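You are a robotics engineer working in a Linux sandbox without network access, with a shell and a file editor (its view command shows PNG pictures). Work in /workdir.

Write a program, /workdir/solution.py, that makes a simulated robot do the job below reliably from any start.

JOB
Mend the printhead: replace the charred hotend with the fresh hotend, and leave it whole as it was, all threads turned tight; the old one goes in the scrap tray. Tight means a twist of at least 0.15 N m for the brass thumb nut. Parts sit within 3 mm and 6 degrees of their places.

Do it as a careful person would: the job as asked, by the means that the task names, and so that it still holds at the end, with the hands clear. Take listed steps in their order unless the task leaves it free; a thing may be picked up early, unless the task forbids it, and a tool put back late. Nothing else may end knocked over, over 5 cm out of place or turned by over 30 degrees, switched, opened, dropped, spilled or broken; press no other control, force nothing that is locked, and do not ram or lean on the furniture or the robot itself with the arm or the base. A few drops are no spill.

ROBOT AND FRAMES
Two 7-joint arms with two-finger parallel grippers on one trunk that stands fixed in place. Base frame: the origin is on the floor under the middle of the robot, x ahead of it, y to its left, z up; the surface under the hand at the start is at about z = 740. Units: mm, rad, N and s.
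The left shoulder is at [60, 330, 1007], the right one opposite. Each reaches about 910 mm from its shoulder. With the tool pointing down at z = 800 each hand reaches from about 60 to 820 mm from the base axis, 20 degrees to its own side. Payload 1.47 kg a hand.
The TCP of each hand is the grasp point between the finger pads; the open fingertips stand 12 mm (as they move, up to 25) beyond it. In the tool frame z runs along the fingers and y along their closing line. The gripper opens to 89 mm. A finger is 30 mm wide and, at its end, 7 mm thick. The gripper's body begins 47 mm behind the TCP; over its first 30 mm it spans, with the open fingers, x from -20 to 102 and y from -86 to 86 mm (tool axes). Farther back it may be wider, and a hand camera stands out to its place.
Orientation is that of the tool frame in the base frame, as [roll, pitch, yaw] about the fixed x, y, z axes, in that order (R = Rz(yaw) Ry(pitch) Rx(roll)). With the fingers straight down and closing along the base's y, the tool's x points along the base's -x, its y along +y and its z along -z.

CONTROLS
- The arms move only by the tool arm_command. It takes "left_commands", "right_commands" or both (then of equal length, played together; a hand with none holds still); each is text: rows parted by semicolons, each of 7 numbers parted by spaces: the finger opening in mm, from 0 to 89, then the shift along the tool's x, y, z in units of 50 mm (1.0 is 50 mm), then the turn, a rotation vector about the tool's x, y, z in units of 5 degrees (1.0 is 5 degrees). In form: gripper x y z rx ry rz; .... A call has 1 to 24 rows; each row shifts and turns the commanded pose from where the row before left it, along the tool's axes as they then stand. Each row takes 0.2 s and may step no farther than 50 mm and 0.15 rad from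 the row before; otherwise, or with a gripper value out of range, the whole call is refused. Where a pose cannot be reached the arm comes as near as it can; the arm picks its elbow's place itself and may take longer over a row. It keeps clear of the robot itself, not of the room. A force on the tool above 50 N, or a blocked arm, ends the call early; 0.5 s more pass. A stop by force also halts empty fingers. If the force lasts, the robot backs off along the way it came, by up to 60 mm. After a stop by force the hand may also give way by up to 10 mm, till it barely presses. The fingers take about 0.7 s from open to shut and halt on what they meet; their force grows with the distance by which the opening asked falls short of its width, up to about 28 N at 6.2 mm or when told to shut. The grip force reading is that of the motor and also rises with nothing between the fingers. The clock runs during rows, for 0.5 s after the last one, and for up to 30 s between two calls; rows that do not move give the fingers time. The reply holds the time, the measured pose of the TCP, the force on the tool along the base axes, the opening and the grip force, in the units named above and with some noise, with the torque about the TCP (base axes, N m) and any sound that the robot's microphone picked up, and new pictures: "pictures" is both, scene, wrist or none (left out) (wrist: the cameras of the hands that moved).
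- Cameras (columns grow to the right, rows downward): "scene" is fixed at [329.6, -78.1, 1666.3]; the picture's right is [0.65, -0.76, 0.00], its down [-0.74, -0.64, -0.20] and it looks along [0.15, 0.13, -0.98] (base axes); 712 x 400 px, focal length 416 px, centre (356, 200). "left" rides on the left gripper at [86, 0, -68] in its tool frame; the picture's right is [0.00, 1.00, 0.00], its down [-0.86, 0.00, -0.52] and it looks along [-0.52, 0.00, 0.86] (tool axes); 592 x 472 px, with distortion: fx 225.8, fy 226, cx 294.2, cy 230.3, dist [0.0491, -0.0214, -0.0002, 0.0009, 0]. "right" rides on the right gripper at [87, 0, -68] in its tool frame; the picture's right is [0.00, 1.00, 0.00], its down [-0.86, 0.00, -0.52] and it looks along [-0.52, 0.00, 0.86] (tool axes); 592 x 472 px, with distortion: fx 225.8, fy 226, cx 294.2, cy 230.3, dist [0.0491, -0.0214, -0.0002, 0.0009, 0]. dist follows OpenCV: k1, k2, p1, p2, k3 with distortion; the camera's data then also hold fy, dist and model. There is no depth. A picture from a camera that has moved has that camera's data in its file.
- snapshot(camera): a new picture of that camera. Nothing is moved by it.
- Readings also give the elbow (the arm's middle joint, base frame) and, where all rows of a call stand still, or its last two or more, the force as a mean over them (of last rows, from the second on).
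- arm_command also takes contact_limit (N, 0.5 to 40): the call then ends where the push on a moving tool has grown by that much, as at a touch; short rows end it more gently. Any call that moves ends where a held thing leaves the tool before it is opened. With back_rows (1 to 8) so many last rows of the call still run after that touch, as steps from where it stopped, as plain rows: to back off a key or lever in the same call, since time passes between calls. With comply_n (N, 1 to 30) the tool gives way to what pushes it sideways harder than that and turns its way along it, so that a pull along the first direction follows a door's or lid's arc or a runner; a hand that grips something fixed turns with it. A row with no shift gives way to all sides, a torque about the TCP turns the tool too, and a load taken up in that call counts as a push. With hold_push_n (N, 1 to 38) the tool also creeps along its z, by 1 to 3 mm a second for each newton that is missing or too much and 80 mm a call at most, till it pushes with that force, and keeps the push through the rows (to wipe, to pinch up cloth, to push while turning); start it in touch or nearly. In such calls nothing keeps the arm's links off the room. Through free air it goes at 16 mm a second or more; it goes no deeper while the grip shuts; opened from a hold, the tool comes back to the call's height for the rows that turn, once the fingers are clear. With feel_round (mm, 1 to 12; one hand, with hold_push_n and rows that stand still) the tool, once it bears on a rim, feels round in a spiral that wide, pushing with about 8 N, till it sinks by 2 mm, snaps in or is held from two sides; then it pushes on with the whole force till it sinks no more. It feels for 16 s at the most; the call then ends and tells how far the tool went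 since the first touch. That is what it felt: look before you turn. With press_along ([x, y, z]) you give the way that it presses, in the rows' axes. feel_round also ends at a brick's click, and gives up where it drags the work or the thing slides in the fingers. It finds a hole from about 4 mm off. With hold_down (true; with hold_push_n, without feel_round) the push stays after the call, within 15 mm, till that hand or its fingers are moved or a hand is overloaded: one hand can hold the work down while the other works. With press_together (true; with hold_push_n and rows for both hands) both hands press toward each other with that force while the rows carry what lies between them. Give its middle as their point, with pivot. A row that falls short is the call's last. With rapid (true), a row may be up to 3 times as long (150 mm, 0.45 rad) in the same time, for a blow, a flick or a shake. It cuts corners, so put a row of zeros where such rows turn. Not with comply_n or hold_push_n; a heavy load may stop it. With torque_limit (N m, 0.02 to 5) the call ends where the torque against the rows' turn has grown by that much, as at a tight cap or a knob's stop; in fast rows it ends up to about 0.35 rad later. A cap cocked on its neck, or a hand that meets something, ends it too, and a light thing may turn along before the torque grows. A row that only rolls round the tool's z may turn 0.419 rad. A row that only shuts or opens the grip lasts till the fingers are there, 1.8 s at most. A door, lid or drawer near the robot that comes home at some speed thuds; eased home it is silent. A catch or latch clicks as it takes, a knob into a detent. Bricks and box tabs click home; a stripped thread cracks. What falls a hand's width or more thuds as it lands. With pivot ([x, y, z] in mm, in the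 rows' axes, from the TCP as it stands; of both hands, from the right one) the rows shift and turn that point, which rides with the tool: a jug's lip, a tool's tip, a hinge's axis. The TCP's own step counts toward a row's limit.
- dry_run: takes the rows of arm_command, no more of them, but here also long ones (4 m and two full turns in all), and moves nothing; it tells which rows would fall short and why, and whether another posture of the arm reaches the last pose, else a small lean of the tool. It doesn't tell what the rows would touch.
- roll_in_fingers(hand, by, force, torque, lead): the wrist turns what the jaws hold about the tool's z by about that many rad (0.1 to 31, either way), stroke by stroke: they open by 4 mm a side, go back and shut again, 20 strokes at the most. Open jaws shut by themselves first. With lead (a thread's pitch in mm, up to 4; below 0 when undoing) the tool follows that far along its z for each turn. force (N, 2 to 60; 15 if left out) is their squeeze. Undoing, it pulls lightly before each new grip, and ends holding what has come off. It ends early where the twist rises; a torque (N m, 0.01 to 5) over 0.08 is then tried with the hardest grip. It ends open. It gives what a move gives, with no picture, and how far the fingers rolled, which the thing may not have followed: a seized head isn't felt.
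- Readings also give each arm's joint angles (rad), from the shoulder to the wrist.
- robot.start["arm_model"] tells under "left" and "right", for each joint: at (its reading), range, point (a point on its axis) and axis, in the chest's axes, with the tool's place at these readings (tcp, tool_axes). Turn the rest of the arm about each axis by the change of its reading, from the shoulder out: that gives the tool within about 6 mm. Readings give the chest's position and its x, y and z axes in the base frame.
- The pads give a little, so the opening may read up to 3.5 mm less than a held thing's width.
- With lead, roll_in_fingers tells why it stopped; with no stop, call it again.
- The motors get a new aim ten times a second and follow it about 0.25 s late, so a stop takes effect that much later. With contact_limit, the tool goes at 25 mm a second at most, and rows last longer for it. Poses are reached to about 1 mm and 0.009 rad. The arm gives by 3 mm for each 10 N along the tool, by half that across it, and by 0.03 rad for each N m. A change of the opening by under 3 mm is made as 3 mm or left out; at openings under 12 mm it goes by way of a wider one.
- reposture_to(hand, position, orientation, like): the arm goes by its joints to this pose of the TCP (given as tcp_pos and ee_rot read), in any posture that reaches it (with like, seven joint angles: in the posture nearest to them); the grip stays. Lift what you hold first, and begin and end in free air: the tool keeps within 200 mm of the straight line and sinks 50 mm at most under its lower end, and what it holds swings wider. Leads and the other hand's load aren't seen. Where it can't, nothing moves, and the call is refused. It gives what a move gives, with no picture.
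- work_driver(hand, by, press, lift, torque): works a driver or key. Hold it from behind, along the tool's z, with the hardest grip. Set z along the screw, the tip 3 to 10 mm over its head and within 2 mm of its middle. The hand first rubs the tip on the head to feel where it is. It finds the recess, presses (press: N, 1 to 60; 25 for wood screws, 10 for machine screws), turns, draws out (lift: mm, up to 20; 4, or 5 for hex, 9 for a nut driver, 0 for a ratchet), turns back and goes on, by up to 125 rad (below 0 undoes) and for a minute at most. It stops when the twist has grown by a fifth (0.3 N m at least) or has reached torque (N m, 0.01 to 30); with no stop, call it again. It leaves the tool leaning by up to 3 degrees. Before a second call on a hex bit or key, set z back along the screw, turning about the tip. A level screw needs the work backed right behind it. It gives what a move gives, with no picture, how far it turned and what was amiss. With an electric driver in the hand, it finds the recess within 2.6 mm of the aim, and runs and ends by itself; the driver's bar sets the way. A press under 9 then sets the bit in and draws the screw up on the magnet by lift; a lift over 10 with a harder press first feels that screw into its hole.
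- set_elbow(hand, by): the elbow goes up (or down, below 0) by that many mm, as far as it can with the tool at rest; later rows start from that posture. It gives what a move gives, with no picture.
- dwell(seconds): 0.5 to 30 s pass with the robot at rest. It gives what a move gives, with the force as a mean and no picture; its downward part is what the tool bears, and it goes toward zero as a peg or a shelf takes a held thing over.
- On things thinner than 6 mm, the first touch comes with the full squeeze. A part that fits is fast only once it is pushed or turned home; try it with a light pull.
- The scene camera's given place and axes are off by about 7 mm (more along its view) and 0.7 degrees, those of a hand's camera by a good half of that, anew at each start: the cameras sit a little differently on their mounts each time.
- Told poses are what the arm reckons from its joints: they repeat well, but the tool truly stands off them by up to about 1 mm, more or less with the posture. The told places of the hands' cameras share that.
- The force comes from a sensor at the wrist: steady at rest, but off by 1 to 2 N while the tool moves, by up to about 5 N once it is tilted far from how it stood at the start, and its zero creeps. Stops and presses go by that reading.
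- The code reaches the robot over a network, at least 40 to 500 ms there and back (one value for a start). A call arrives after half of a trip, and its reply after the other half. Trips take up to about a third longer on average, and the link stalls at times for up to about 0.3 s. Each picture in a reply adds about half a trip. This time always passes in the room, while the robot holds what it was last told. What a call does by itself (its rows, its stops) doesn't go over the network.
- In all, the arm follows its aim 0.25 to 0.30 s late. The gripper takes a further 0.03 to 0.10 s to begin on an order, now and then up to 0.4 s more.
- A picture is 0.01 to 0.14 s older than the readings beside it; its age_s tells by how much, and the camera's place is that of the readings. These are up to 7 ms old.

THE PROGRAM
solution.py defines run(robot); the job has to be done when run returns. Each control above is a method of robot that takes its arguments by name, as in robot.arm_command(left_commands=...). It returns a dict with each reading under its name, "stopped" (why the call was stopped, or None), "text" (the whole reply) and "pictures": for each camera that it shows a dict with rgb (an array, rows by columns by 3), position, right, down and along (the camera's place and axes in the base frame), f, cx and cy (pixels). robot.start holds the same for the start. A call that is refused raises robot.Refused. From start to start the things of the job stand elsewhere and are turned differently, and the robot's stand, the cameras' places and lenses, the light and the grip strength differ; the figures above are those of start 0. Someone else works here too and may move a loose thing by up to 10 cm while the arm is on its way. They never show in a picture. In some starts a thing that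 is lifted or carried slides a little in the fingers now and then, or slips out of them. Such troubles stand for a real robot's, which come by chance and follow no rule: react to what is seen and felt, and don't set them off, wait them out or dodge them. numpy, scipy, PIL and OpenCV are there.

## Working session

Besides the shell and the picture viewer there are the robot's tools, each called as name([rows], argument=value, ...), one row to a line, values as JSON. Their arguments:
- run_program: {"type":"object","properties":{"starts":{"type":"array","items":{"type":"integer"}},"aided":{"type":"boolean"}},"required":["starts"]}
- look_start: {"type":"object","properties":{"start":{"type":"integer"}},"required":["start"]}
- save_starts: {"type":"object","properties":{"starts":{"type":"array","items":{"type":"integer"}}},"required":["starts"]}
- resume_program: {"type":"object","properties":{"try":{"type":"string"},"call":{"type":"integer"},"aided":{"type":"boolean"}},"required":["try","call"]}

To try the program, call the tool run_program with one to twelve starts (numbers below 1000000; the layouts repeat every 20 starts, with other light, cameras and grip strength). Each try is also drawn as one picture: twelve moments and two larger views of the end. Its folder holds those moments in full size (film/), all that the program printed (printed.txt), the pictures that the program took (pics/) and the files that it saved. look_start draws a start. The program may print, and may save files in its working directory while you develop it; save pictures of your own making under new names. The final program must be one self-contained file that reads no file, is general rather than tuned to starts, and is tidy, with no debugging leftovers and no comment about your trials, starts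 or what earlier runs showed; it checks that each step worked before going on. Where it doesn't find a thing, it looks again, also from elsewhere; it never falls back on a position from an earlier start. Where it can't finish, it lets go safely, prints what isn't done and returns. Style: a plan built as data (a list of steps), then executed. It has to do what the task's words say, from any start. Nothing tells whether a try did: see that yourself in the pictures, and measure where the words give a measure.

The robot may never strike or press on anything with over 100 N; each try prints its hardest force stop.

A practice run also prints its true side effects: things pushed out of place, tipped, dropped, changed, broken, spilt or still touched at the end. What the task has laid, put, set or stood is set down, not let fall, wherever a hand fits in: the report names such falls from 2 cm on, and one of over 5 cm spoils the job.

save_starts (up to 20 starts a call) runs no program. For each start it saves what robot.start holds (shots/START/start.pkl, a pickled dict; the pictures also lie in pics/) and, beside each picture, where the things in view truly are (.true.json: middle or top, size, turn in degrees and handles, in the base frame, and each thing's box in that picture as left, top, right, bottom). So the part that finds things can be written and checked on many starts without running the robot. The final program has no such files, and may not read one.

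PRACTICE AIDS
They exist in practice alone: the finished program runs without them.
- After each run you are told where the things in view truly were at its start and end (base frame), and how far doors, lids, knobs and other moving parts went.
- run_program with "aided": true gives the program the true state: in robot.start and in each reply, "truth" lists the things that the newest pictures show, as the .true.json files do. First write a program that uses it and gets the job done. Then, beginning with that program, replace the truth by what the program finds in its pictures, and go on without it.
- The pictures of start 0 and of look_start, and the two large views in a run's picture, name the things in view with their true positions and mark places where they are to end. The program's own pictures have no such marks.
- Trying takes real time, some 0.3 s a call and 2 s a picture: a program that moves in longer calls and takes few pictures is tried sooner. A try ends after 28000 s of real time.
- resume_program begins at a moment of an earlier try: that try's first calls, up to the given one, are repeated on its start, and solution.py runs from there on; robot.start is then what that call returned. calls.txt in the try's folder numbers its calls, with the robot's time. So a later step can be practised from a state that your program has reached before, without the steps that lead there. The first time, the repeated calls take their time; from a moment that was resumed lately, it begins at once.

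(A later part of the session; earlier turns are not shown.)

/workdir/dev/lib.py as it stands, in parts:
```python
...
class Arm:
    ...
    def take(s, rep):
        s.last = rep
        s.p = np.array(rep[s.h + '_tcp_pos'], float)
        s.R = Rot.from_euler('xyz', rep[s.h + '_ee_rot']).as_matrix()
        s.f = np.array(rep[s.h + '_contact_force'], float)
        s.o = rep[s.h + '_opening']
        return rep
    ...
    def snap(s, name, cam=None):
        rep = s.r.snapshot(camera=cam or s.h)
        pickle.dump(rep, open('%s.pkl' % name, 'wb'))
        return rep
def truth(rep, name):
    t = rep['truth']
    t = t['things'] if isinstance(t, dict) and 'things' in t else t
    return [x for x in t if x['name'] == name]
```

```bash
cd /workdir; grep -v '^left_\|^chest' runs/003_start0/printed.txt | cut -c1-220 | head -52; tail -8 runs/003_start0/calls.txt;  python3 -c "
import pickle, numpy as np, cv2
from PIL import Image
ims=[pickle.load(open(f'runs/003_start0/{i}.pkl','rb'))['pictures']['right']['rgb'] for i in ['f0','b0','b1','b2']]
Image.fromarray(np.vstack([np.hstack(ims[:2]),np.hstack(ims[2:])])).save('/tmp/m0.png')
"
```

```text
go [ 400  400 1050] -> [ 400.1  400.2 1050. ] rot err [0.09 0.23 0.09] F [-0.2 -0.3  0.1] o 88.9 None t 1.4
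go [450. -80. 850.] -> [450.1 -80.1 850.2] rot err [ 0.21  0.   -0.09] F [0.  0.2 0. ] o 88.9 None t 3.1
go [450. -80. 785.] -> [449.4 -79.9 784.5] rot err [ 0.02  0.   -0.21] F [0.1 0.5 0.1] o 88.9 None t 4.4
jaw 89 -> 88.9 0.1 [449.6 -80.1 784.7] [-0.1  0.4 -0.2]
go [450. -80. 780.] -> [449.9 -79.6 780. ] rot err [ 0.03 -0.    0.26] F [-0.2  0.4 -0.1] o 88.9 None t 6.2
go [450. -80. 750.] -> [449.6 -79.6 769.5] rot err [-0.09  0.06  0.26] F [ 0.  -0.2  0.1] o 88.9 stopped in row 8 (right hand): the force on the tool changed by as much as was asked; the commanded pose now lies on the ro
89 t: 8.7 | left_tcp_pos: [400.3, 400.1, 1050.1] | left_ee_rot: [3.141, 0.002, 3.14] | left_contact_force: [0.0, 0.3, 0.1] | left_ft_torque: [-0.06, 0.0, 0.0] | left_opening: 88.9 | left_gripper_force: 0.1 | left_join
   dwell [449.7 -79.3 769.5] [-0.3 -0.2  0.4]
go [450. -80. 785.] -> [450.5 -80.4 785.3] rot err [-0.38 -0.23 -0.21] F [ 0.3  0.2 -0.2] o 88.9 None t 11.0
jaw 60 -> 60.1 0.1 [450.6 -80.3 785.2] [ 0.3  0.2 -0.2]
go [450. -80. 780.] -> [449.2 -80.1 780. ] rot err [-0.03  0.11  0.21] F [ 0.2  0.1 -0.1] o 60.1 None t 13.0
go [450. -80. 750.] -> [449.8 -79.9 769.5] rot err [-0.03  0.11  0.21] F [0.2 0.2 0.5] o 60.1 stopped in row 7 (right hand): the force on the tool changed by as much as was asked; the commanded pose now lies on the row's
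60 t: 15.4 | left_tcp_pos: [400.3, 400.1, 1050.1] | left_ee_rot: [3.141, 0.002, 3.14] | left_contact_force: [0.0, 0.1, 0.1] | left_ft_torque: [-0.02, -0.01, 0.0] | left_opening: 88.9 | left_gripper_force: 0.1 | left_j
   dwell [449.7 -80.  769.6] [0.  0.2 0.3]
go [450. -80. 785.] -> [449.9 -80.1 784.7] rot err [ 0.03  0.11 -0.32] F [0.5 0.2 0. ] o 60.1 None t 17.5
jaw 40 -> 40.0 0.1 [450.  -80.  784.6] [ 0.5  0.2 -0.1]
go [450. -80. 780.] -> [450.6 -79.8 780.1] rot err [ 0.32 -0.29  0.32] F [0.2 0.2 0.2] o 40.0 None t 19.5
go [450. -80. 750.] -> [449.8 -79.9 772.5] rot err [ 0.03 -0.    0.21] F [0.3 0.  0.6] o 40.0 stopped in row 6 (right hand): the force on the tool changed by as much as was asked; the commanded pose now lies on the row's
40 t: 21.7 | left_tcp_pos: [400.3, 400.1, 1050.1] | left_ee_rot: [3.141, 0.002, 3.14] | left_contact_force: [-0.2, 0.1, -0.3] | left_ft_torque: [-0.02, -0.04, 0.01] | left_opening: 88.9 | left_gripper_force: 0.0 | lef
   dwell [449.8 -79.9 772.5] [0.1 0.2 0. ]
go [450. -80. 785.] -> [450.2 -80.2 784.7] rot err [-0.02 -0.   -0.32] F [ 0.1  0.  -0.2] o 40.0 None t 23.8
jaw 33 -> 32.8 0.0 [450.3 -80.2 784.6] [ 0.   0.1 -0.3]
go [450. -80. 780.] -> [450.  -79.9 780.5] rot err [-0.02  0.    0.21] F [ 0.   0.4 -0.1] o 32.8 None t 25.9
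go [450. -80. 750.] -> [449.4 -79.7 773.1] rot err [-0.02  0.    0.21] F [0.  0.2 0.5] o 32.8 stopped in row 5 (right hand): the force on the tool changed by as much as was asked; the commanded pose now lies on the row's
33 t: 27.9 | left_tcp_pos: [400.3, 400.2, 1050.1] | left_ee_rot: [3.141, 0.002, 3.14] | left_contact_force: [-0.1, 0.1, -0.3] | left_ft_torque: [-0.01, -0.03, 0.01] | left_opening: 88.9 | left_gripper_force: 0.1 | lef
   dwell [449.4 -79.7 773.2] [-0.1  0.3  0.2]
go [450. -80. 785.] -> [449.9 -80.  784.6] rot err [-0.02 -0.   -0.21] F [0.1 0.5 0.4] o 32.8 None t 30.2
jaw 25 -> 24.7 0.1 [450.  -80.3 784.9] [ 0.2  0.2 -0.1]
go [450. -80. 780.] -> [450.9 -80.1 780.1] rot err [ 0.09 -0.    0.32] F [0.1 0.1 0. ] o 24.7 None t 32.2
go [450. -80. 750.] -> [450.2 -79.9 773.6] rot err [ 0.09 -0.    0.21] F [ 0.4 -0.1  0.3] o 24.7 stopped in row 6 (right hand): the force on the tool changed by as much as was asked; the commanded pose now lies on the ro
25 t: 34.3 | left_tcp_pos: [400.3, 400.1, 1050.1] | left_ee_rot: [3.141, 0.002, 3.14] | left_contact_force: [0.0, -0.1, -0.2] | left_ft_torque: [0.0, -0.01, 0.01] | left_opening: 88.9 | left_gripper_force: 0.0 | left_
   dwell [450.2 -80.  773.6] [0.2 0.2 0.2]
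go [450. -80. 785.] -> [450.  -79.6 784.7] rot err [-0.03  0.11 -0.21] F [0.3 0.2 0.2] o 24.7 None t 36.6
jaw 15 -> 14.8 0.0 [449.9 -79.5 784.7] [0.3 0.2 0.2]
go [450. -80. 780.] -> [450.6 -80.1 780.3] rot err [-0.38 -0.17  0.21] F [0.3 0.4 0.3] o 14.8 None t 38.6
go [450. -80. 750.] -> [450.3 -80.6 773.6] rot err [-0.32 -0.23  0.32] F [-0.4  0.2  0.1] o 14.8 stopped in row 5 (right hand): the force on the tool changed by as much as was asked; the commanded pose now lies on the ro
15 t: 40.7 | left_tcp_pos: [400.3, 400.1, 1050.1] | left_ee_rot: [3.141, 0.002, 3.14] | left_contact_force: [-0.1, 0.1, -0.2] | left_ft_torque: [-0.03, -0.02, 0.01] | left_opening: 88.9 | left_gripper_force: 0.0 | lef
   dwell [450.4 -80.6 773.6] [-0.2  0.2 -0.3]
go [450. -80. 785.] -> [449.7 -79.7 784.5] rot err [0.03 0.11 0.21] F [ 0.3  0.1 -0.3] o 14.8 None t 42.8
jaw 0 -> 0.0 22.7 [449.8 -79.6 784.4] [0.3 0.  0. ]
go [450. -80. 780.] -> [450.  -79.7 781. ] rot err [0.03 0.11 0.21] F [-0.1  0.   0. ] o 0.0 None t 44.8
go [450. -80. 750.] -> [450.  -80.  772.5] rot err [0.03 0.11 0.21] F [0.4 0.4 0. ] o 0.0 stopped in row 6 (right hand): the force on the tool changed by as much as was asked; the commanded pose now lies on the row's lin
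0 t: 47.1 | left_tcp_pos: [400.3, 400.1, 1050.1] | left_ee_rot: [3.141, 0.002, 3.14] | left_contact_force: [-0.1, 0.0, -0.2] | left_ft_torque: [-0.01, -0.01, 0.01] | left_opening: 88.9 | left_gripper_force: 0.1 | lef
   dwell [450.  -80.1 772.5] [0.2 0.2 0. ]
go [450. -80. 870.] -> [450.2 -79.6 870.3] rot err [ 0.38 -0.23  0.32] F [ 0.1  0.1 -0.2] o 0.0 None t 49.9
jaw 40 -> 40.0 0.0 [450.2 -79.3 870.3] [ 0.2  0.3 -0.1]
go [540.  -7. 870.] -> [539.9  -7.5 871.5] rot err [-0.09 -0.   -0.21] F [0.  0.1 0.1] o 40.0 None t 53.2
go [540.  -7. 840.] -> [539.8  -6.5 838.8] rot err [-0.02 -0.   -0.21] F [ 0.2  0.3 -0.1] o 40.0 None t 54.9
go [540.  -7. 818.] -> [540.   -7.4 817.4] rot err [-0.09  0.    0.26] F [ 0.1  0.2 -0.1] o 40.0 None t 56.6
go [540.  -7. 818.] -> [540.  -7. 819.] rot err [-0.09 -0.   -0.32] F [ 0.1  0.1 -0.1] o 40.0 None t 57.5
jaw 20 -> 24.7 16.6 [540.   -7.  818.9] [-0.3 -0.4  0.3]
t: 127.0
48 54.9 s arm_command
49 56.6 s arm_command
50 57.5 s arm_command
51 57.7 s snapshot
52 59.4 s arm_command
53 59.6 s snapshot
54 127.0 s roll_in_fingers
55 127.2 s snapshot
```

View /tmp/m0.png

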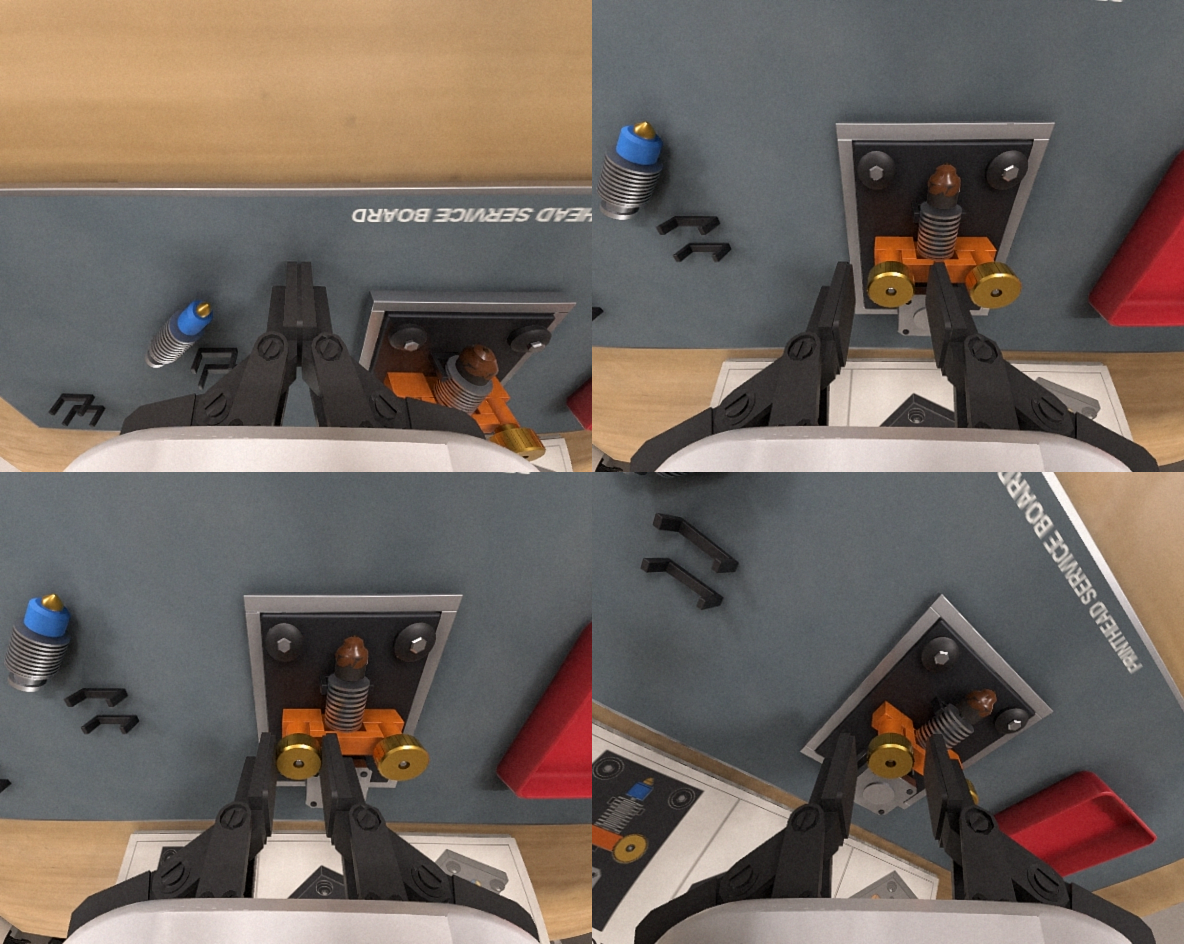

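```bash
cd /workdir; cat dev/lib.py > solution.py; cat >> solution.py <<'EOF'
def brief(rep):
    return ' | '.join(l for l in rep['text'].split('\n') if not l.startswith(('left_', 'chest', 'right_elbow', 'right_joint')))
def run(robot):
    a = Arm(robot, 'right')
    for k in range(8):
        rep = a.take(robot.roll_in_fingers(hand='right', by=-31, force=20, lead=-1.0))
        print(brief(rep))
        s = a.snap('c%d' % k); print(truth(s, 'brass thumb nut')[1:])
        if a.o < 28: break
EOF
```

```text
(no output)
```

resume_program(try="003_start0", call=54, aided=true)

```text
start 0: the program ran to its end; ended at 244 s after 4 calls; force stops 0; side effects: ph nut1 is still touched; picture: runs/004_start0/film.png
truly, at the start (base frame, mm): fresh hotend middle [492.0, -155.0, 760.0], turned -132.0 degrees; hotend clamp middle [540.0, 20.0, 783.0], turned -90.0 degrees; brass thumb nut middle [540.0, 47.0, 797.0], turned -90.0 degrees; brass thumb nut middle [540.0, -7.0, 797.0], turned -90.0 degrees; charred hotend middle [516.0, 20.0, 776.0], turned -90.0 degrees; scrap top [540.0, 210.0, 753.0], turned -90.0 degrees; scrap tray middle [540.0, 210.0, 761.0], turned -90.0 degrees; printhead carriage middle [540.0, 20.0, 776.0], turned -90.0 degrees; printhead service board middle [540.0, 20.0, 752.0], turned -90.0 degrees; printhead leaflet middle [805.0, 20.0, 873.0], turned -90.0 degrees
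truly, at the end (base frame, mm): fresh hotend middle [492.0, -155.0, 760.0], turned -132.0 degrees; hotend clamp middle [540.0, 19.0, 783.0], turned -90.0 degrees; brass thumb nut middle [540.0, 46.0, 797.0], turned -90.0 degrees; brass thumb nut middle [539.0, -8.0, 806.0], turned -64.0 degrees; charred hotend middle [516.0, 20.0, 776.0], turned -90.0 degrees; scrap top [540.0, 210.0, 753.0], turned -90.0 degrees; printhead carriage middle [540.0, 19.0, 776.0], turned -90.0 degrees; printhead service board middle [540.0, 20.0, 752.0], turned -90.0 degrees; scrap tray middle [540.0, 210.0, 761.0], turned -90.0 degrees; printhead leaflet middle [805.0, 20.0, 873.0], turned -90.0 degrees
t: 200.0 | right_tcp_pos: [539.2, -7.4, 823.7] | right_ee_rot: [3.138, 0.004, -2.426] | right_contact_force: [0.2, -0.1, 0.1] | right_mean force: [0.12, -0.07, 0.02] | right_ft_torque: [0.01, 0.03, -0.01] | right_opening: 37.7 | right_gripper_force: 0.0 | fingers rolled: -15.708 | strokes: 6
[{'name': 'brass thumb nut', 'centre': [539.0, -7.0, 801.0], 'size': [25.0, 25.0, 14.0], 'yaw': 116.0, 'tilt': 0, 'foot_top_z': [794.0, 808.0]}]
t: 244.0 | right_tcp_pos: [538.9, -7.6, 830.3] | right_ee_rot: [3.138, -0.002, -2.425] | right_contact_force: [-0.2, 0.2, -0.9] | right_ft_torque: [-0.02, -0.03, -0.01] | right_opening: 24.7 | right_gripper_force: 27.4 | fingers rolled: -9.425 | strokes: 4 | stopped: it has come off its thread and is still held
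[{'name': 'brass thumb nut', 'centre': [539.0, -8.0, 807.0], 'size': [25.0, 25.0, 14.0], 'yaw': -64.0, 'tilt': 0, 'foot_top_z': [800.0, 814.0]}]
```

```bash
cd /workdir; ls runs; ls -la --time-style=full-iso runs/003_start0 runs/004_start0 | grep -v film | awk '{print $6,$7,$9}'; cat runs/004_start0/calls.txt | tail -6; python3 -c "
import pickle, numpy as np, cv2
from PIL import Image
ims=[pickle.load(open(f'runs/004_start0/{i}.pkl','rb'))['pictures']['right']['rgb'] for i in ['c0','c1']]
def z(im,x0,y0,w,h,k): return cv2.resize(im[y0:y0+h,x0:x0+w],None,fx=k,fy=k,interpolation=cv2.INTER_CUBIC)
Image.fromarray(np.hstack([z(i,220,190,180,170,3) for i in ims])).save('/tmp/m0.png')
"
```

```text
002_start0
003_start0
004_start0
  
  
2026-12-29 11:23:20.691473204 .
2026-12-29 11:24:47.187476852 ..
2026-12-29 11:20:36.602843803 b0.pkl
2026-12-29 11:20:41.290419586 b1.pkl
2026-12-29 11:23:03.026421864 b2.pkl
1970-01-01 00:00:00.000000000 calls.txt
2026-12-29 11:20:22.135516646 f0.pkl
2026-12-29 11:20:14.448869148 f15.pkl
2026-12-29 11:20:05.373215046 f25.pkl
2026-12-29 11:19:58.086667594 f33.pkl
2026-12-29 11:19:49.034815410 f40.pkl
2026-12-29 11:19:39.611359190 f60.pkl
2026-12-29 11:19:30.499753393 f89.pkl
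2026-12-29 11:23:03.014385605 pics
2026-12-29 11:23:03.026421864 printed.txt
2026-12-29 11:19:23.878180617 solution.py
  
  
  
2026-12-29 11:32:45.683497034 .
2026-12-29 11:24:47.187476852 ..
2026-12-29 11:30:55.555492389 c0.pkl
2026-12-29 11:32:15.413311051 c1.pkl
1970-01-01 00:00:00.000000000 calls.txt
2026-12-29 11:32:15.396558219 pics
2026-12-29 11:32:15.413311051 printed.txt
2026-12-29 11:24:47.194156140 solution.py
53 59.6 s snapshot
54 127.0 s roll_in_fingers
55 200.0 s roll_in_fingers
56 200.1 s snapshot
57 244.0 s roll_in_fingers
58 244.2 s snapshot
```

View /tmp/m0.png

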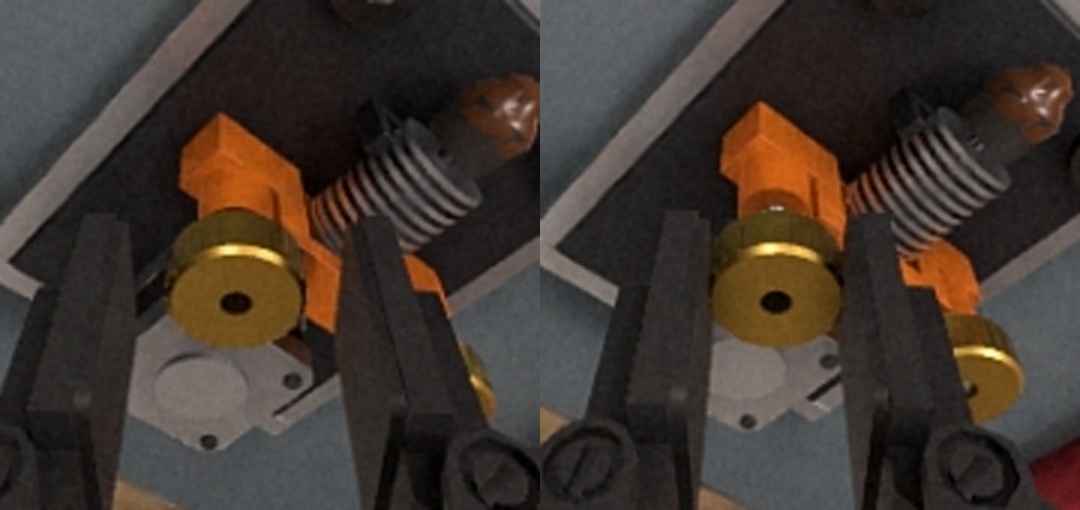

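```bash
cd /workdir; cat > dev/vis.py <<'EOF'
import numpy as np, cv2, pickle
from PIL import Image
from scipy.spatial.transform import Rotation as Rot
from scipy.optimize import least_squares
def load(path, cam='right'):
    r = pickle.load(open(path, 'rb'))
    return r['pictures'][cam]
def axes(c): return np.array([c['right'], c['down'], c['along']], float).T
def project(c, P, m=np.zeros(6)):
    A = axes(c); q = (np.atleast_2d(P) - c['position']) @ A - m[:3]
    q = q @ Rot.from_rotvec(m[3:]).as_matrix()
    x, y = q[:, 0] / q[:, 2], q[:, 1] / q[:, 2]
    k1, k2, p1, p2, k3 = c.get('dist', np.zeros(5)); r2 = x * x + y * y
    g = 1 + k1 * r2 + k2 * r2 ** 2 + k3 * r2 ** 3
    return np.c_[c['f'] * (x * g + 2 * p1 * x * y + p2 * (r2 + 2 * x * x)) + c['cx'], c.get('fy', c['f']) * (y * g + p1 * (r2 + 2 * y * y) + 2 * p2 * x * y) + c['cy']]
def zoom(im, x0, y0, w, h, k, gamma=1.0, grid=0):
    o = cv2.resize(np.ascontiguousarray(im[y0:y0 + h, x0:x0 + w]), None, fx=k, fy=k, interpolation=cv2.INTER_CUBIC)
    o = (255 * (o / 255.) ** gamma).astype(np.uint8)
    if grid:
        for x in range(-(-x0 // grid) * grid, x0 + w, grid):
            X = int((x - x0 + .5) * k); cv2.line(o, (X, 0), (X, 8), (255, 255, 0)); cv2.putText(o, str(x), (X - 10, 20), 0, .35, (255, 255, 0))
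        for y in range(-(-y0 // grid) * grid, y0 + h, grid):
            Y = int((y - y0 + .5) * k); cv2.line(o, (0, Y), (8, Y), (255, 255, 0)); cv2.putText(o, str(y), (10, Y + 4), 0, .35, (255, 255, 0))
    return o
def save(im, name='/tmp/m0.png'): Image.fromarray(np.ascontiguousarray(im)).save(name)
EOF
cat > /tmp/t.py <<'EOF'
import sys; sys.path.insert(0,'/workdir/dev')
from vis import *
c2=load('runs/002_start0/a2.pkl'); c4=load('runs/002_start0/a4.pkl')
f2=lambda x,y:(200+(x+.5)/4-.5,(y+.5)/4-.5); f4=lambda x,y:(205+(x-800+.5)/4-.5,50+(y+.5)/4-.5)
pts={'nutR':((203,621),(991,795)),'nutL':((606,622),(1386,796)),'motorscrewR':((306,766),(1096,784)),'motorscrewL':((492,767),(1273,785)),
'motorbackR':((312,925),(1103,862)),'hexR':((148,160),(870,295)),'hexL':((671,157),(1525,293)),'UtopR':((305,342),(1080,511)),'UtopL':((504,342),(1300,512)),'tip':((411,77),(1198,262)),'clampfronttopmid':((403,548),(1187,686)),'clampbacktopmid':((403,649),(1187,740))}
names=list(pts)
def res(v):
    m=v[:6]; P=v[6:].reshape(-1,3); r=[]
    for n,p in zip(names,P):
        r+=list(project(c2,p,m)[0]-f2(*pts[n][0]))+list(project(c4,p,m)[0]-f4(*pts[n][1]))
    r+=list((P[0]-[540,-7,804])*3)+list((P[1]-[540,47,804])*3)+list(m[:3]/4*.3)+list(m[3:]/.007*.3)
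    return r
s=least_squares(res,np.r_[np.zeros(6),np.tile([540,20,790.],len(names))])
print(s.x[:3],np.degrees(s.x[3:6]),np.abs(s.fun).max())
for n,p in zip(names,s.x[6:].reshape(-1,3)): print(n,np.round(p-[540,20,0],1))
EOF
python3 /tmp/t.py; grep -m1 'stopped in row' runs/003_start0/printed.txt
```

```text
[-0.91958187  3.24905463 -1.48073265] [ 1.65638049 -0.47441198  0.63702354] 1.2389697114012928
nutR [-1.000e-01 -2.700e+01  8.039e+02]
nutL [1.000e-01 2.700e+01 8.041e+02]
motorscrewR [ 26.6 -15.5 785.4]
motorscrewL [ 27.   15.4 785.7]
motorbackR [ 57.7 -16.1 784.6]
hexR [-53.1 -34.6 771.5]
hexL [-52.5  36.3 772.1]
UtopR [-32.2 -13.2 782.7]
UtopL [-31.9  13.7 783.1]
tip [-59.6   0.8 777.8]
clampfronttopmid [-7.500e+00  1.000e-01  7.906e+02]
clampbacktopmid [6.600e+00 2.000e-01 7.901e+02]
go [450. -80. 750.] -> [449.6 -79.6 769.5] rot err [-0.09  0.06  0.26] F [ 0.  -0.2  0.1] o 88.9 stopped in row 8 (right hand): the force on the tool changed by as much as was asked; the commanded pose now lies on the row's line, as far along as the tool got t 8.7
```

```bash
cd /workdir; cat > dev/lib.py <<'EOF'
import numpy as np, pickle, time
from scipy.spatial.transform import Rotation as Rot

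def down(yaw_deg=0.0, pitch_deg=0.0):
    return Rot.from_euler('z', yaw_deg, degrees=True).as_matrix() @ np.diag([-1., 1, -1]) @ Rot.from_euler('y', pitch_deg, degrees=True).as_matrix()
def brief(rep):
    return ' | '.join(l.replace('right_', '') for l in rep['text'].split('\n') if not l.startswith(('left_', 'chest', 'right_elbow')))
class Arm:
    def __init__(s, robot, hand):
        s.r, s.h = robot, hand
        s.take(robot.start); s.sync()
        s.grip = min(89., s.o) if robot.start[hand + '_gripper_force'] < 5 else 0.
    def take(s, rep):
        s.last = rep
        s.p = np.array(rep[s.h + '_tcp_pos'], float)
        s.R = Rot.from_euler('xyz', rep[s.h + '_ee_rot']).as_matrix()
        s.f = np.array(rep.get(s.h + '_mean force', rep[s.h + '_contact_force']), float)
        s.tq = np.array(rep[s.h + '_ft_torque'], float)
        s.o = rep[s.h + '_opening']; s.j = rep[s.h + '_joint angles']
        return rep
    def sync(s): s.cp, s.cR = s.p.copy(), s.R.copy()
    def row(s, d=(0, 0, 0), rv=(0, 0, 0)):
        loc = s.cR.T @ np.array(d, float) / 50
        s.cp = s.cp + d; s.cR = s.cR @ Rot.from_rotvec(rv).as_matrix()
        return '%.2f %.5f %.5f %.5f %.5f %.5f %.5f' % (s.grip, *loc, *np.degrees(rv) / 5)
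    def rows(s, p, R, step=45., turn=0.14):
        d = np.array(p, float) - s.cp
        rv = Rot.from_matrix(s.cR.T @ R).as_rotvec()
        n = int(max(1, np.ceil(np.linalg.norm(d) / step), np.ceil(np.linalg.norm(rv) / turn)))
        return [s.row(d / n, rv / n) for k in range(n)]
    def roll(s, ang, per=0.415):
        n = int(np.ceil(abs(ang) / per))
        return [s.row(rv=(0, 0, ang / n)) for k in range(n)]
    def cmd(s, rows, tag='', **kw):
        for i in range(0, len(rows), 24):
            rep = s.take(s.r.arm_command(**{s.h + '_commands': '; '.join(rows[i:i + 24])}, **kw))
            if rep['stopped']: s.sync(); break
        extra = [l for l in rep['text'].split('\n') if not l.startswith(('left_', 'right_', 'chest', 't:', 'right joints'))]
        print('%6.1f' % rep['t'], tag, np.round(s.cp, 1), 'e', np.round(s.p - s.cp, 1), np.round(np.degrees(Rot.from_matrix(s.R @ s.cR.T).as_rotvec()), 1), 'F', s.f, 'T', s.tq[2], 'o', s.o, 'j7', s.j[6], *[x[:150] for x in extra])
        return rep
    def go(s, p, R=None, step=45., **kw):
        return s.cmd(s.rows(p, s.cR if R is None else R, step), 'go', **kw)
    def still(s, n=1): return [s.row() for _ in range(n)]
    def jaw(s, g):
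        s.grip = g
        return s.cmd(s.still(), 'jaw %s' % g)
    def snap(s, name, cam=None):
        rep = s.r.snapshot(camera=cam or s.h)
        rep = dict(rep, tcp=s.p, R=s.R)
        pickle.dump(rep, open('%s.pkl' % name, 'wb'))
        return rep
def truth(rep, name):
    return [x for x in rep['truth'] if x['name'] == name]
def show(rep, *names):
    for n in names: print('      truth', n, [(x['centre'], x['yaw'], x['tilt']) for x in truth(rep, n)])
EOF
cat dev/lib.py > solution.py; cat >> solution.py <<'EOF'
def undo(a, c, side, tag):
    q = c + [0, 27 * side, 0]
    a.grip = 36
    a.go(q + [0, 0, 840], down())
    a.cmd(a.roll(2.6 - a.j[6]), 'wind')
    a.go(q + [0, 0, 818], step=10)
    for k in range(8):
        a.grip = 0
        a.cmd(a.still(1), 'shut')
        a.cmd(a.roll(-5.2), 'turn')
        a.cmd([a.row((0, 0, 3.85))] + a.still(2), 'pull')
        if k >= 5 or k == 0: show(a.snap(tag + str(k)), 'brass thumb nut', 'printhead carriage')
        if k == 7: break
        a.cmd([a.row((0, 0, -3.0))] + a.still(1), 'back')
        a.grip = 35
        a.cmd(a.still(1) + a.roll(5.2), 'wind')
    a.go(np.r_[a.cp[:2], 845], step=8)
    a.cmd(a.roll(Rot.from_matrix(a.cR.T @ down()).as_rotvec()[2]), 'unwind')
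    show(a.snap(tag + 'held'), 'brass thumb nut')
def put(a, p, z0, z1, opening, up):
    a.go(np.r_[p[:2], a.cp[2]], down())
    a.go(np.r_[p[:2], z0], step=20)
    a.go(np.r_[p[:2], z1], step=2, contact_limit=3)
    a.jaw(opening)
    a.go(np.r_[p[:2], up])
def run(robot):
    print(time.time())
    a = Arm(robot, 'right'); l = Arm(robot, 'left')
    c = np.array(truth(robot.start, 'printhead carriage')[0]['centre']) * [1, 1, 0]
    l.go([400, 420, 1050], down())
    a.go(c + [0, -27, 900], down()); a.snap('top')
    undo(a, c, -1, 'nr')
    put(a, c + [-70, 95, 0], 783, 770, 40, 850)
    undo(a, c, 1, 'nl')
    put(a, c + [70, 95, 0], 783, 770, 40, 850)
    a.grip = 89
    a.go(c + [0, 0, 850], down()); a.snap('clamp_on')
    a.go(c + [0, 0, 815]); a.go(c + [0, 0, 799], step=4, contact_limit=5)
    a.jaw(0); show(a.snap('clamp_grip'), 'hotend clamp')
    a.go(c + [0, 0, 835], step=5); show(a.snap('clamp_held'), 'hotend clamp', 'charred hotend')
    put(a, c + [0, 95, 0], 778, 765, 80, 840)
    show(a.snap('clamp_down'), 'hotend clamp', 'brass thumb nut')
    a.grip = 89
    a.go(c + [0, 0, 830]); a.snap('bare0')
    a.go(c + [45, 0, 830]); a.snap('bare1')
    a.go(c + [-25, 0, 830], down(-90)); a.snap('bare2')
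    print(time.time())
EOF
```

```text
(no output)
```

run_program(starts=[0,6], aided=true)

```text
start 0: the program ran to its end; ended at 222 s after 129 calls; force stops 1, the hardest at 50 N; side effects: none; picture: runs/005_start0/film.png
truly, at the start (base frame, mm): fresh hotend middle [492.0, -155.0, 760.0], turned -132.0 degrees; hotend clamp middle [540.0, 20.0, 783.0], turned -90.0 degrees; brass thumb nut middle [540.0, 47.0, 797.0], turned -90.0 degrees; brass thumb nut middle [540.0, -7.0, 797.0], turned -90.0 degrees; charred hotend middle [516.0, 20.0, 776.0], turned -90.0 degrees; scrap top [540.0, 210.0, 753.0], turned -90.0 degrees; scrap tray middle [540.0, 210.0, 761.0], turned -90.0 degrees; printhead carriage middle [540.0, 20.0, 776.0], turned -90.0 degrees; printhead service board middle [540.0, 20.0, 752.0], turned -90.0 degrees; printhead leaflet middle [805.0, 20.0, 873.0], turned -90.0 degrees
truly, at the end (base frame, mm): fresh hotend middle [492.0, -155.0, 760.0], turned -132.0 degrees; hotend clamp middle [543.0, 114.0, 756.0], turned -91.0 degrees; brass thumb nut middle [609.0, 116.0, 756.0], turned 90.0 degrees; brass thumb nut middle [470.0, 115.0, 756.0], turned 97.0 degrees; charred hotend middle [516.0, 20.0, 776.0], turned -90.0 degrees; scrap top [540.0, 216.0, 753.0], turned -91.0 degrees; printhead carriage middle [540.0, 20.0, 776.0], turned -90.0 degrees; printhead service board middle [540.0, 20.0, 752.0], turned -90.0 degrees; scrap tray middle [540.0, 216.0, 761.0], turned -91.0 degrees; printhead leaflet middle [805.0, 20.0, 873.0], turned -90.0 degrees
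ong as t
 197.4 jaw 40 [609.5 116.3 778.4] e [0. 0. 0.] [0.1 0.  0. ] F [ 0.06 -0.13  0.11] T -0.01 o 40.0 j7 -2.197
 198.5 go [610. 115. 850.] e [ 0.  -1.2 -0.9] [0. 0. 0.] F [ 0.5 -0.3 -1. ] T -0.01 o 40.0 j7 -2.231
 200.0 go [540.  20. 850.] e [ 0.4 -1.   0.3] [-0. -0.  0.] F [0.7 0.  0.1] T -0.01 o 88.9 j7 -2.066
 201.3 go [540.  20. 815.] e [-0.4 -0.4 -0.2] [ 0.   0.2 -0.4] F [ 0.   0.1 -0.6] T 0.01 o 88.9 j7 -2.04
 202.8 go [540.  20. 799.] e [ 0.4 -0.5  0. ] [ 0.   0.2 -0.4] F [0.  0.1 0. ] T -0.01 o 88.9 j7 -2.032
 204.6 jaw 0 [540.  20. 799.] e [ 0.3 -0.4  0.4] [ 0.   0.2 -0.4] F [-0.03  0.06  0.11] T -0.01 o 68.9 j7 -2.032
      truth hotend clamp [([540.0, 19.0, 783.0], -90.0, 0)]
 207.2 go [540.  20. 835.] e [ 0.1 -0.2  0.2] [ 0.   0.2 -0.4] F [ 0.   0.3 -0.2] T -0.01 o 68.9 j7 -2.056
      truth hotend clamp [([540.0, 20.0, 819.0], -90.0, 0)]
      truth charred hotend [([516.0, 20.0, 776.0], -90.0, 0)]
 209.6 go [540. 115. 835.] e [ 0.8 -1.1  0.2] [ 0.   0.1 -0.4] F [0.  0.1 0.1] T -0.01 o 68.9 j7 -2.018
 211.2 go [542.7 114.2 784.1] e [0. 0. 0.] [0. 0. 0.] F [ 0.7 -0.1  1.7] T -0.04 o 68.9 j7 -1.986 stops so far: 1, the hardest at 50 N stopped in row 3 (right hand): the force on the tool passed its limit at 50 N (the readings are from after the stop); the commanded pose is now the me
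 212.6 go [542.3 113.9 783.9] e [0. 0. 0.] [0. 0. 0.] F [ 0.1 -0.7  0.8] T 0.0 o 68.9 j7 -1.983 stops so far: 1, the hardest at 50 N stopped in row 3 (right hand): the force on the tool changed by as much as was asked; the commanded pose now lies on the row's line, as far along as t
 213.7 jaw 80 [542.3 113.9 783.9] e [ 0.   0.2 -0.1] [-0.3  0.4  0.1] F [ 0.1  -0.3   0.08] T 0.0 o 80.1 j7 -1.988 stops so far: 1, the hardest at 50 N
 215.5 go [540. 115. 840.] e [-1.   1.6 -1.1] [-0.3  0.4 -0. ] F [-0.2  0.2 -0.4] T -0.01 o 80.1 j7 -2.007 stops so far: 1, the hardest at 50 N
      truth hotend clamp [([543.0, 114.0, 756.0], -91.0, 0)]
      truth brass thumb nut [([609.0, 116.0, 756.0], 90.0, 0), ([470.0, 115.0, 756.0], 97.0, 0)]
 217.2 go [540.  20. 830.] e [-0.1  0.9 -0.2] [-0.3  0.4 -0. ] F [0.2 0.  0. ] T -0.01 o 88.9 j7 -2.044 stops so far: 1, the hardest at 50 N
 218.4 go [585.  20. 830.] e [-0.3  1.2 -0.6] [-0.3  0.6 -0. ] F [-0.1  0.1 -0.3] T -0.02 o 88.9 j7 -2.131 stops so far: 1, the hardest at 50 N
 221.9 go [515.  20. 830.] e [-0.2  1.6  0.3] [-0.1  0.1  0.1] F [0.  0.4 0. ] T 0.0 o 88.9 j7 -0.579 stops so far: 1, the hardest at 50 N
1798545422.277711

start 6: the program ran to its end; ended at 219 s after 129 calls; force stops 1, the hardest at 131 N; side effects: none; picture: runs/005_start6/film.png
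truly, at the start (base frame, mm): fresh hotend middle [567.0, -163.0, 760.0], turned -171.0 degrees; hotend clamp middle [640.0, 20.0, 783.0], turned -90.0 degrees; brass thumb nut middle [640.0, 47.0, 797.0], turned -90.0 degrees; brass thumb nut middle [640.0, -7.0, 797.0], turned -90.0 degrees; charred hotend middle [616.0, 20.0, 776.0], turned -90.0 degrees; scrap top [640.0, 210.0, 753.0], turned -90.0 degrees; scrap tray middle [640.0, 210.0, 761.0], turned -90.0 degrees; printhead carriage middle [640.0, 20.0, 776.0], turned -90.0 degrees; printhead service board middle [640.0, 20.0, 752.0], turned -90.0 degrees
truly, at the end (base frame, mm): fresh hotend middle [567.0, -163.0, 760.0], turned -171.0 degrees; hotend clamp middle [622.0, -2.0, 791.0], turned 174.0 degrees; brass thumb nut middle [718.0, -184.0, 762.0], turned -73.0 degrees; brass thumb nut middle [570.0, 115.0, 756.0], turned 137.0 degrees; charred hotend middle [624.0, 21.0, 781.0], turned 174.0 degrees; scrap top [639.0, 220.0, 753.0], turned -90.0 degrees; printhead carriage middle [622.0, -3.0, 784.0], turned 174.0 degrees; printhead service board middle [640.0, 20.0, 752.0], turned -90.0 degrees; scrap tray middle [639.0, 220.0, 761.0], turned -90.0 degrees; printhead leaflet middle [905.0, 20.0, 873.0], turned -90.0 degrees
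3 (right hand): the force on the tool changed by as much as was asked; the commanded pose now lies on the row's line, as far along as t
 197.8 jaw 0 [594.3 -19.5 792.8] e [0. 0. 0.] [0. 0. 0.] F [-2.79  4.25 10.62] T -0.02 o 5.6 j7 -2.782 stops so far: 1, the hardest at 131 N stopped in row 1 (right hand): the force on the tool passed its limit at 131 N (the readings are from after the stop); the commanded pose is now the m
      truth hotend clamp [([640.0, 20.0, 783.0], -90.0, 0)]
 201.6 go [640.  20. 835.] e [ 1.  -2.3 -0.3] [ 0.1  0.1 -0.1] F [ 0.   0.4 -0.3] T -0.01 o 0.0 j7 -2.724 stops so far: 1, the hardest at 131 N
      truth hotend clamp [([641.0, 20.0, 783.0], -90.0, 0)]
      truth charred hotend [([617.0, 20.0, 776.0], -90.0, 18)]
 202.9 go [640. 115. 835.] e [ -0.3 -15.5   0.4] [ 0.4 -0.3  0.3] F [ 0.   0.5 -0.7] T -0.01 o 0.0 j7 -2.555 right hand out of reach, approached as far as the arm can: row 3 (row 3: the arm is stretched; short by 14.0 mm and 0.0 rad) stops so far: 1, the hardest at 131 N
 204.3 go [640. 115. 778.] e [ -0.3 -14.8   0.1] [ 0.6 -0.3  0.3] F [ 0.1  0.3 -0.3] T 0.0 o 0.0 j7 -2.562 stops so far: 1, the hardest at 131 N
 205.9 go [640.   99.9 773.2] e [0. 0. 0.] [0. 0. 0.] F [-0.4 -0.3  0.5] T 0.01 o 0.0 j7 -2.562 stops so far: 1, the hardest at 131 N stopped in row 5 (right hand): the force on the tool changed by as much as was asked; the commanded pose now lies on the row's line, as far along as t
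 211.5 jaw 80 [640.   99.9 773.2] e [-3.1 14.3 -2.4] [ 1.  -0.1  1.1] F [10.72 22.8  -9.13] T 0.43 o 74.9 j7 -2.566 stops so far: 1, the hardest at 131 N
 212.6 go [640. 115. 840.] e [ -1.2  -8.5 -33.1] [-0.1 -0.  -0.4] F [-0.2 -0.1 -0.4] T -0.01 o 79.9 j7 -2.527 right hand out of reach, approached as far as the arm can: row 2 (row 2: the arm is stretched; short by 35.0 mm and 0.0 rad) stops so far: 1, the hardest at 131 N
      truth hotend clamp [([640.0, 20.0, 783.0], -90.0, 0)]
      truth brass thumb nut [([660.0, 64.0, 768.0], 137.0, 0), ([570.0, 115.0, 756.0], 137.0, 0)]
 214.2 go [640.  20. 830.] e [ -1.    3.7 -11.4] [-0.2 -1.4  0.3] F [-2.4  9.8 21.6] T 0.0 o 78.5 j7 -2.623 stops so far: 1, the hardest at 131 N
 215.4 go [685.  20. 830.] e [ -6.9  -0.6 -32.6] [0.1 0.3 0.2] F [-2.1  9.6 -0.7] T -0.06 o 90.1 j7 -2.656 stops so far: 1, the hardest at 131 N
 218.7 go [615.  20. 830.] e [ -2.2  -8.1 -33.6] [-0.2  0.1 -0.5] F [ 0.3  0.1 -0.1] T -0.01 o 88.8 j7 -1.161 stops so far: 1, the hardest at 131 N
1798545446.8073425
```

```bash
cd /workdir; ls runs; for d in runs/005* runs/006*; do head -1 $d/printed.txt; tail -1 $d/printed.txt; done
```

```text
002_start0
003_start0
004_start0
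005_start0
005_start6
1798544943.3410382
1798545422.277711
1798544943.5084627
1798545446.8073425head: cannot open 'runs/006*/printed.txt' for reading: No such file or directory
tail: cannot open 'runs/006*/printed.txt' for reading: No such file or directory
```

```bash
cd /workdir; sed -n 2,62p runs/005_start0/printed.txt | cut -c1-150 | awk 'NR<18 || NR>32'; echo ------; grep -n 'reach\|stopped' runs/005_start6/printed.txt | cut -c1-260 | head -8
```

```text
   1.6 go [ 400.  420. 1050.] e [-0.1 -0.2 -0.2] [-0.1 -0.2 -0.1] F [ 0.  -0.1 -0.2] T 0.01 o 88.9 j7 -2.747 left joints allow a turn about the tool's
   3.7 go [540.  -7. 900.] e [ 0.4  0.3 -0.6] [-0.2 -0.1  0.2] F [ 0.  -0.1  0. ] T -0.01 o 88.9 j7 -2.143
   5.3 go [540.  -7. 840.] e [ 0.2 -0.2 -0.5] [-0.3  0.1  0.1] F [-0.1 -0.2  0. ] T 0.0 o 35.6 j7 -2.103
   8.4 wind [540.  -7. 840.] e [0.8 0.5 0.4] [-0.1 -0.1 -0.3] F [0.6 0.3 0.4] T 0.01 o 35.6 j7 2.239
   9.7 go [540.  -7. 818.] e [ 0.  -0.2  0.5] [-0.2  0.   0.1] F [0.1 0.4 0.1] T 0.0 o 35.6 j7 2.239
  10.8 shut [540.  -7. 818.] e [-0.3 -0.3  0.3] [-0.2  0.   0.1] F [-0.33  0.22  0.26] T 0.01 o 24.7 j7 2.239
  14.1 turn [540.  -7. 818.] e [0.8 0.7 0.8] [ 0.1 -0.2  0.2] F [2.1 1.7 1.1] T -0.01 o 24.4 j7 -2.536
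  15.5 pull [540.   -7.  821.8] e [ 0.4  0.3 -3. ] [ 0.1 -0.2  0.2] F [ 3.8   3.75 -5.47] T -0.01 o 24.4 j7 -2.534
      truth brass thumb nut [([540.0, 46.0, 797.0], -90.0, 0), ([540.0, -8.0, 798.0], -165.0, 0)]
      truth printhead carriage [([540.0, 19.0, 776.0], -90.0, 0)]
  16.8 back [540.   -7.  818.8] e [ 0.4  0.4 -0. ] [ 0.1 -0.1  0. ] F [0.3 0.6 0. ] T 0.02 o 24.4 j7 -2.532
  20.5 wind [540.   -7.  818.8] e [0.8 0.  0.9] [ 0.2  0.1 -0.5] F [0.7 0.  0.2] T -0.01 o 34.8 j7 2.234
  21.8 shut [540.   -7.  818.8] e [-0.2  0.2  0.3] [ 0.2  0.2 -0.3] F [-0.49  0.3   0.17] T -0.02 o 24.7 j7 2.232
  25.1 turn [540.   -7.  818.8] e [0.8 0.6 1. ] [ 0.  -0.2  0. ] F [1.9 1.8 1.5] T 0.0 o 24.7 j7 -2.532
  26.4 pull [540.   -7.  822.7] e [ 0.4  0.3 -2.9] [ 0.1 -0.3  0. ] F [ 3.49  3.65 -5.37] T 0.01 o 24.7 j7 -2.531
  27.4 back [540.   -7.  819.7] e [0.4 0.3 0.1] [ 0.  -0.2 -0.1] F [0.  0.1 0.2] T 0.02 o 24.7 j7 -2.52
  31.1 wind [540.   -7.  819.7] e [ 0.6 -0.5  0.4] [ 0.3  0.  -0.2] F [ 0.   0.2 -0.2] T 0.0 o 34.8 j7 2.224
  63.7 shut [540.   -7.  822.2] e [0.1 0.1 0.9] [ 0.1  0.1 -0.1] F [-0.6  -0.14  0.34] T -0.01 o 24.7 j7 2.238
  67.1 turn [540.   -7.  822.2] e [0.9 0.4 1.4] [ 0.1 -0.4  0. ] F [2.4 2.  1.2] T -0.03 o 24.4 j7 -2.529
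  68.4 pull [540.   -7.  826.1] e [ 0.7  0.2 -2.4] [ 0.2 -0.4  0.1] F [ 4.67  4.23 -5.65] T -0.01 o 24.4 j7 -2.531
      truth brass thumb nut [([540.0, 46.0, 797.0], -90.0, 0), ([540.0, -8.0, 801.0], -117.0, 0)]
      truth printhead carriage [([540.0, 19.0, 776.0], -90.0, 0)]
  69.8 back [540.   -7.  823.1] e [0.7 0.4 0.5] [ 0.1 -0.3  0.1] F [1.2 0.8 0.1] T 0.02 o 24.4 j7 -2.531
  73.5 wind [540.   -7.  823.1] e [ 0.3 -0.5  0.8] [ 0.1 -0.  -0.2] F [ 0.2  0.  -0.1] T 0.01 o 34.8 j7 2.239
  75.0 shut [540.   -7.  823.1] e [ 0.  -0.3  0.5] [ 0.1  0.  -0. ] F [-0.25  0.18  0.05] T 0.0 o 24.7 j7 2.238
  78.3 turn [540.   -7.  823.1] e [0.6 0.2 1.3] [-0.  -0.1 -0.1] F [-0.5 -1.1  1.9] T 0.01 o 24.7 j7 -2.527
  79.6 pull [540.  -7. 827.] e [ 0.5  0.1 -2.6] [ 0.1 -0.1 -0.1] F [ 2.04  1.81 -5.24] T 0.0 o 24.7 j7 -2.529
      truth brass thumb nut [([540.0, 46.0, 797.0], -90.0, 0), ([540.0, -8.0, 802.0], -179.0, 0)]
      truth printhead carriage [([540.0, 19.0, 776.0], -90.0, 0)]
  81.0 back [540.  -7. 824.] e [0.5 0.1 0.4] [-0.  -0.1 -0.1] F [ 0.1 -0.2 -0.1] T 0.01 o 24.7 j7 -2.529
  84.7 wind [540.  -7. 824.] e [0.8 0.  1. ] [ 0.3 -0.  -0.3] F [0.4 0.7 0.4] T 0.01 o 34.3 j7 2.236
  85.8 shut [540.  -7. 824.] e [0.1 0.5 0.3] [ 0.2 -0.  -0.4] F [ 0.45 -0.12 -0.06] T -0.01 o 24.7 j7 2.239
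  89.1 turn [540.  -7. 824.] e [0.8 0.6 0.3] [ 0.  -0.2  0. ] F [1.6 0.4 1.3] T 0.0 o 24.7 j7 -2.527
  90.4 pull [540.   -7.  827.8] e [0.2 0.2 0.2] [-0.1 -0.3  0. ] F [ 1.43  0.74 -1.29] T 0.0 o 24.7 j7 -2.529
      truth brass thumb nut [([540.0, 46.0, 797.0], -90.0, 0), ([540.0, -8.0, 806.0], 119.0, 0)]
      truth printhead carriage [([540.0, 19.0, 776.0], -90.0, 0)]
  92.0 go [540.  -7. 845.] e [ 0.2 -0.1  1. ] [ 0.  -0.2 -0.1] F [ 0.1  0.3 -0.4] T -0.01 o 24.7 j7 -2.541
  93.1 unwind [540.  -7. 845.] e [ 0.5 -0.3  0.5] [-0.2 -0.1  0.1] F [-0.1  0.1 -0.7] T 0.0 o 24.7 j7 -2.089
      truth brass thumb nut [([540.0, 46.0, 797.0], -90.0, 0), ([540.0, -8.0, 823.0], 91.0, 0)]
  95.1 go [470. 115. 845.] e [ 0.6  0.4 -0.1] [-0.1 -0.1 -0.2] F [ 0.1  0.5 -0.7] T 0.0 o 24.7 j7 -1.864
  96.6 go [470. 115. 783.] e [0.  1.  0.2] [-0.1 -0.2 -0.2] F [ 0.2  0.4 -0.6] T 0.0 o 24.7 j7 -1.831
  98.3 go [470.5 115.1 778.8] e [0. 0. 0.] [0. 0. 0.] F [-0.2  0.1  0.2] T 0.0 o 24.7 j7 -1.831 stopped in row 5 (right hand): the force on the tool c
  99.6 jaw 40 [470.5 115.1 778.8] e [0. 0. 0.] [0. 0. 0.] F [-0.21  0.07  0.09] T 0.0 o 39.5 j7 -1.831
 100.8 go [470. 115. 850.] e [-0.1  0.1 -0.2] [0. 0. 0.] F [-0.1  0.2  0. ] T 0.0 o 39.5 j7 -1.874
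 102.1 go [540.  47. 840.] e [-0.2  1.1 -0.8] [0.3 0.2 0.2] F [-0.2  0.6  0. ] T 0.0 o 35.6 j7 -2.051
 105.2 wind [540.  47. 840.] e [0.4 0.7 0. ] [0.3 0.2 0.2] F [0.3 0.2 0.5] T -0.01 o 35.9 j7 2.231
------
58:  97.1 go [570.1 114.7 778.8] e [0. 0. 0.] [0. 0. 0.] F [ 0.5  0.  -0.2] T -0.01 o 24.8 j7 -2.592 stopped in row 5 (right hand): the force on the tool changed by as much as was asked; the commanded pose now lies on the row's line, as far along as t
113: 188.0 go [710. 115. 845.] e [-50.1 -49.1   0.2] [0.1 0.2 0.2] F [-0.3  0.4 -0.2] T -0.01 o 24.8 j7 -2.634 right hand out of reach, approached as far as the arm can: row 1 (row 1: the arm is stretched; short by 6.0 mm and 0.0 rad)
115: 190.6 go [659.8  67.3 815.2] e [0. 0. 0.] [0. 0. 0.] F [0.1 0.3 1.6] T -0.01 o 24.8 j7 -2.653 stopped in row 3 (right hand): the force on the tool changed by as much as was asked; the commanded pose now lies on the row's line, as far along as t
117: 192.6 go [710. 115. 850.] e [-48.2 -46.4 -34.2] [0.2 0.3 0.1] F [ 0.2  0.  -0.4] T 0.0 o 39.9 j7 -2.623 right hand out of reach, approached as far as the arm can: row 1 (row 1: the arm is stretched; short by 35.0 mm and 0.0 rad)
120: 196.5 go [594.1 -16.3 792.8] e [0. 0. 0.] [0. 0. 0.] F [-1.  -0.5  2.2] T 0.03 o 89.1 j7 -2.786 stopped in row 3 (right hand): the force on the tool changed by as much as was asked; the commanded pose now lies on the row's line, as far along as t
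121: 197.8 jaw 0 [594.3 -19.5 792.8] e [0. 0. 0.] [0. 0. 0.] F [-2.79  4.25 10.62] T -0.02 o 5.6 j7 -2.782 stops so far: 1, the hardest at 131 N stopped in row 1 (right hand): the force on the tool passed its limit at 131 N (the readings are from after the sto
126: 202.9 go [640. 115. 835.] e [ -0.3 -15.5   0.4] [ 0.4 -0.3  0.3] F [ 0.   0.5 -0.7] T -0.01 o 0.0 j7 -2.555 right hand out of reach, approached as far as the arm can: row 3 (row 3: the arm is stretched; short by 14.0 mm and 0.0 rad) stops so far: 1, the h
128: 205.9 go [640.   99.9 773.2] e [0. 0. 0.] [0. 0. 0.] F [-0.4 -0.3  0.5] T 0.01 o 0.0 j7 -2.562 stops so far: 1, the hardest at 131 N stopped in row 5 (right hand): the force on the tool changed by as much as was asked; the commanded pose now lies on the r
```

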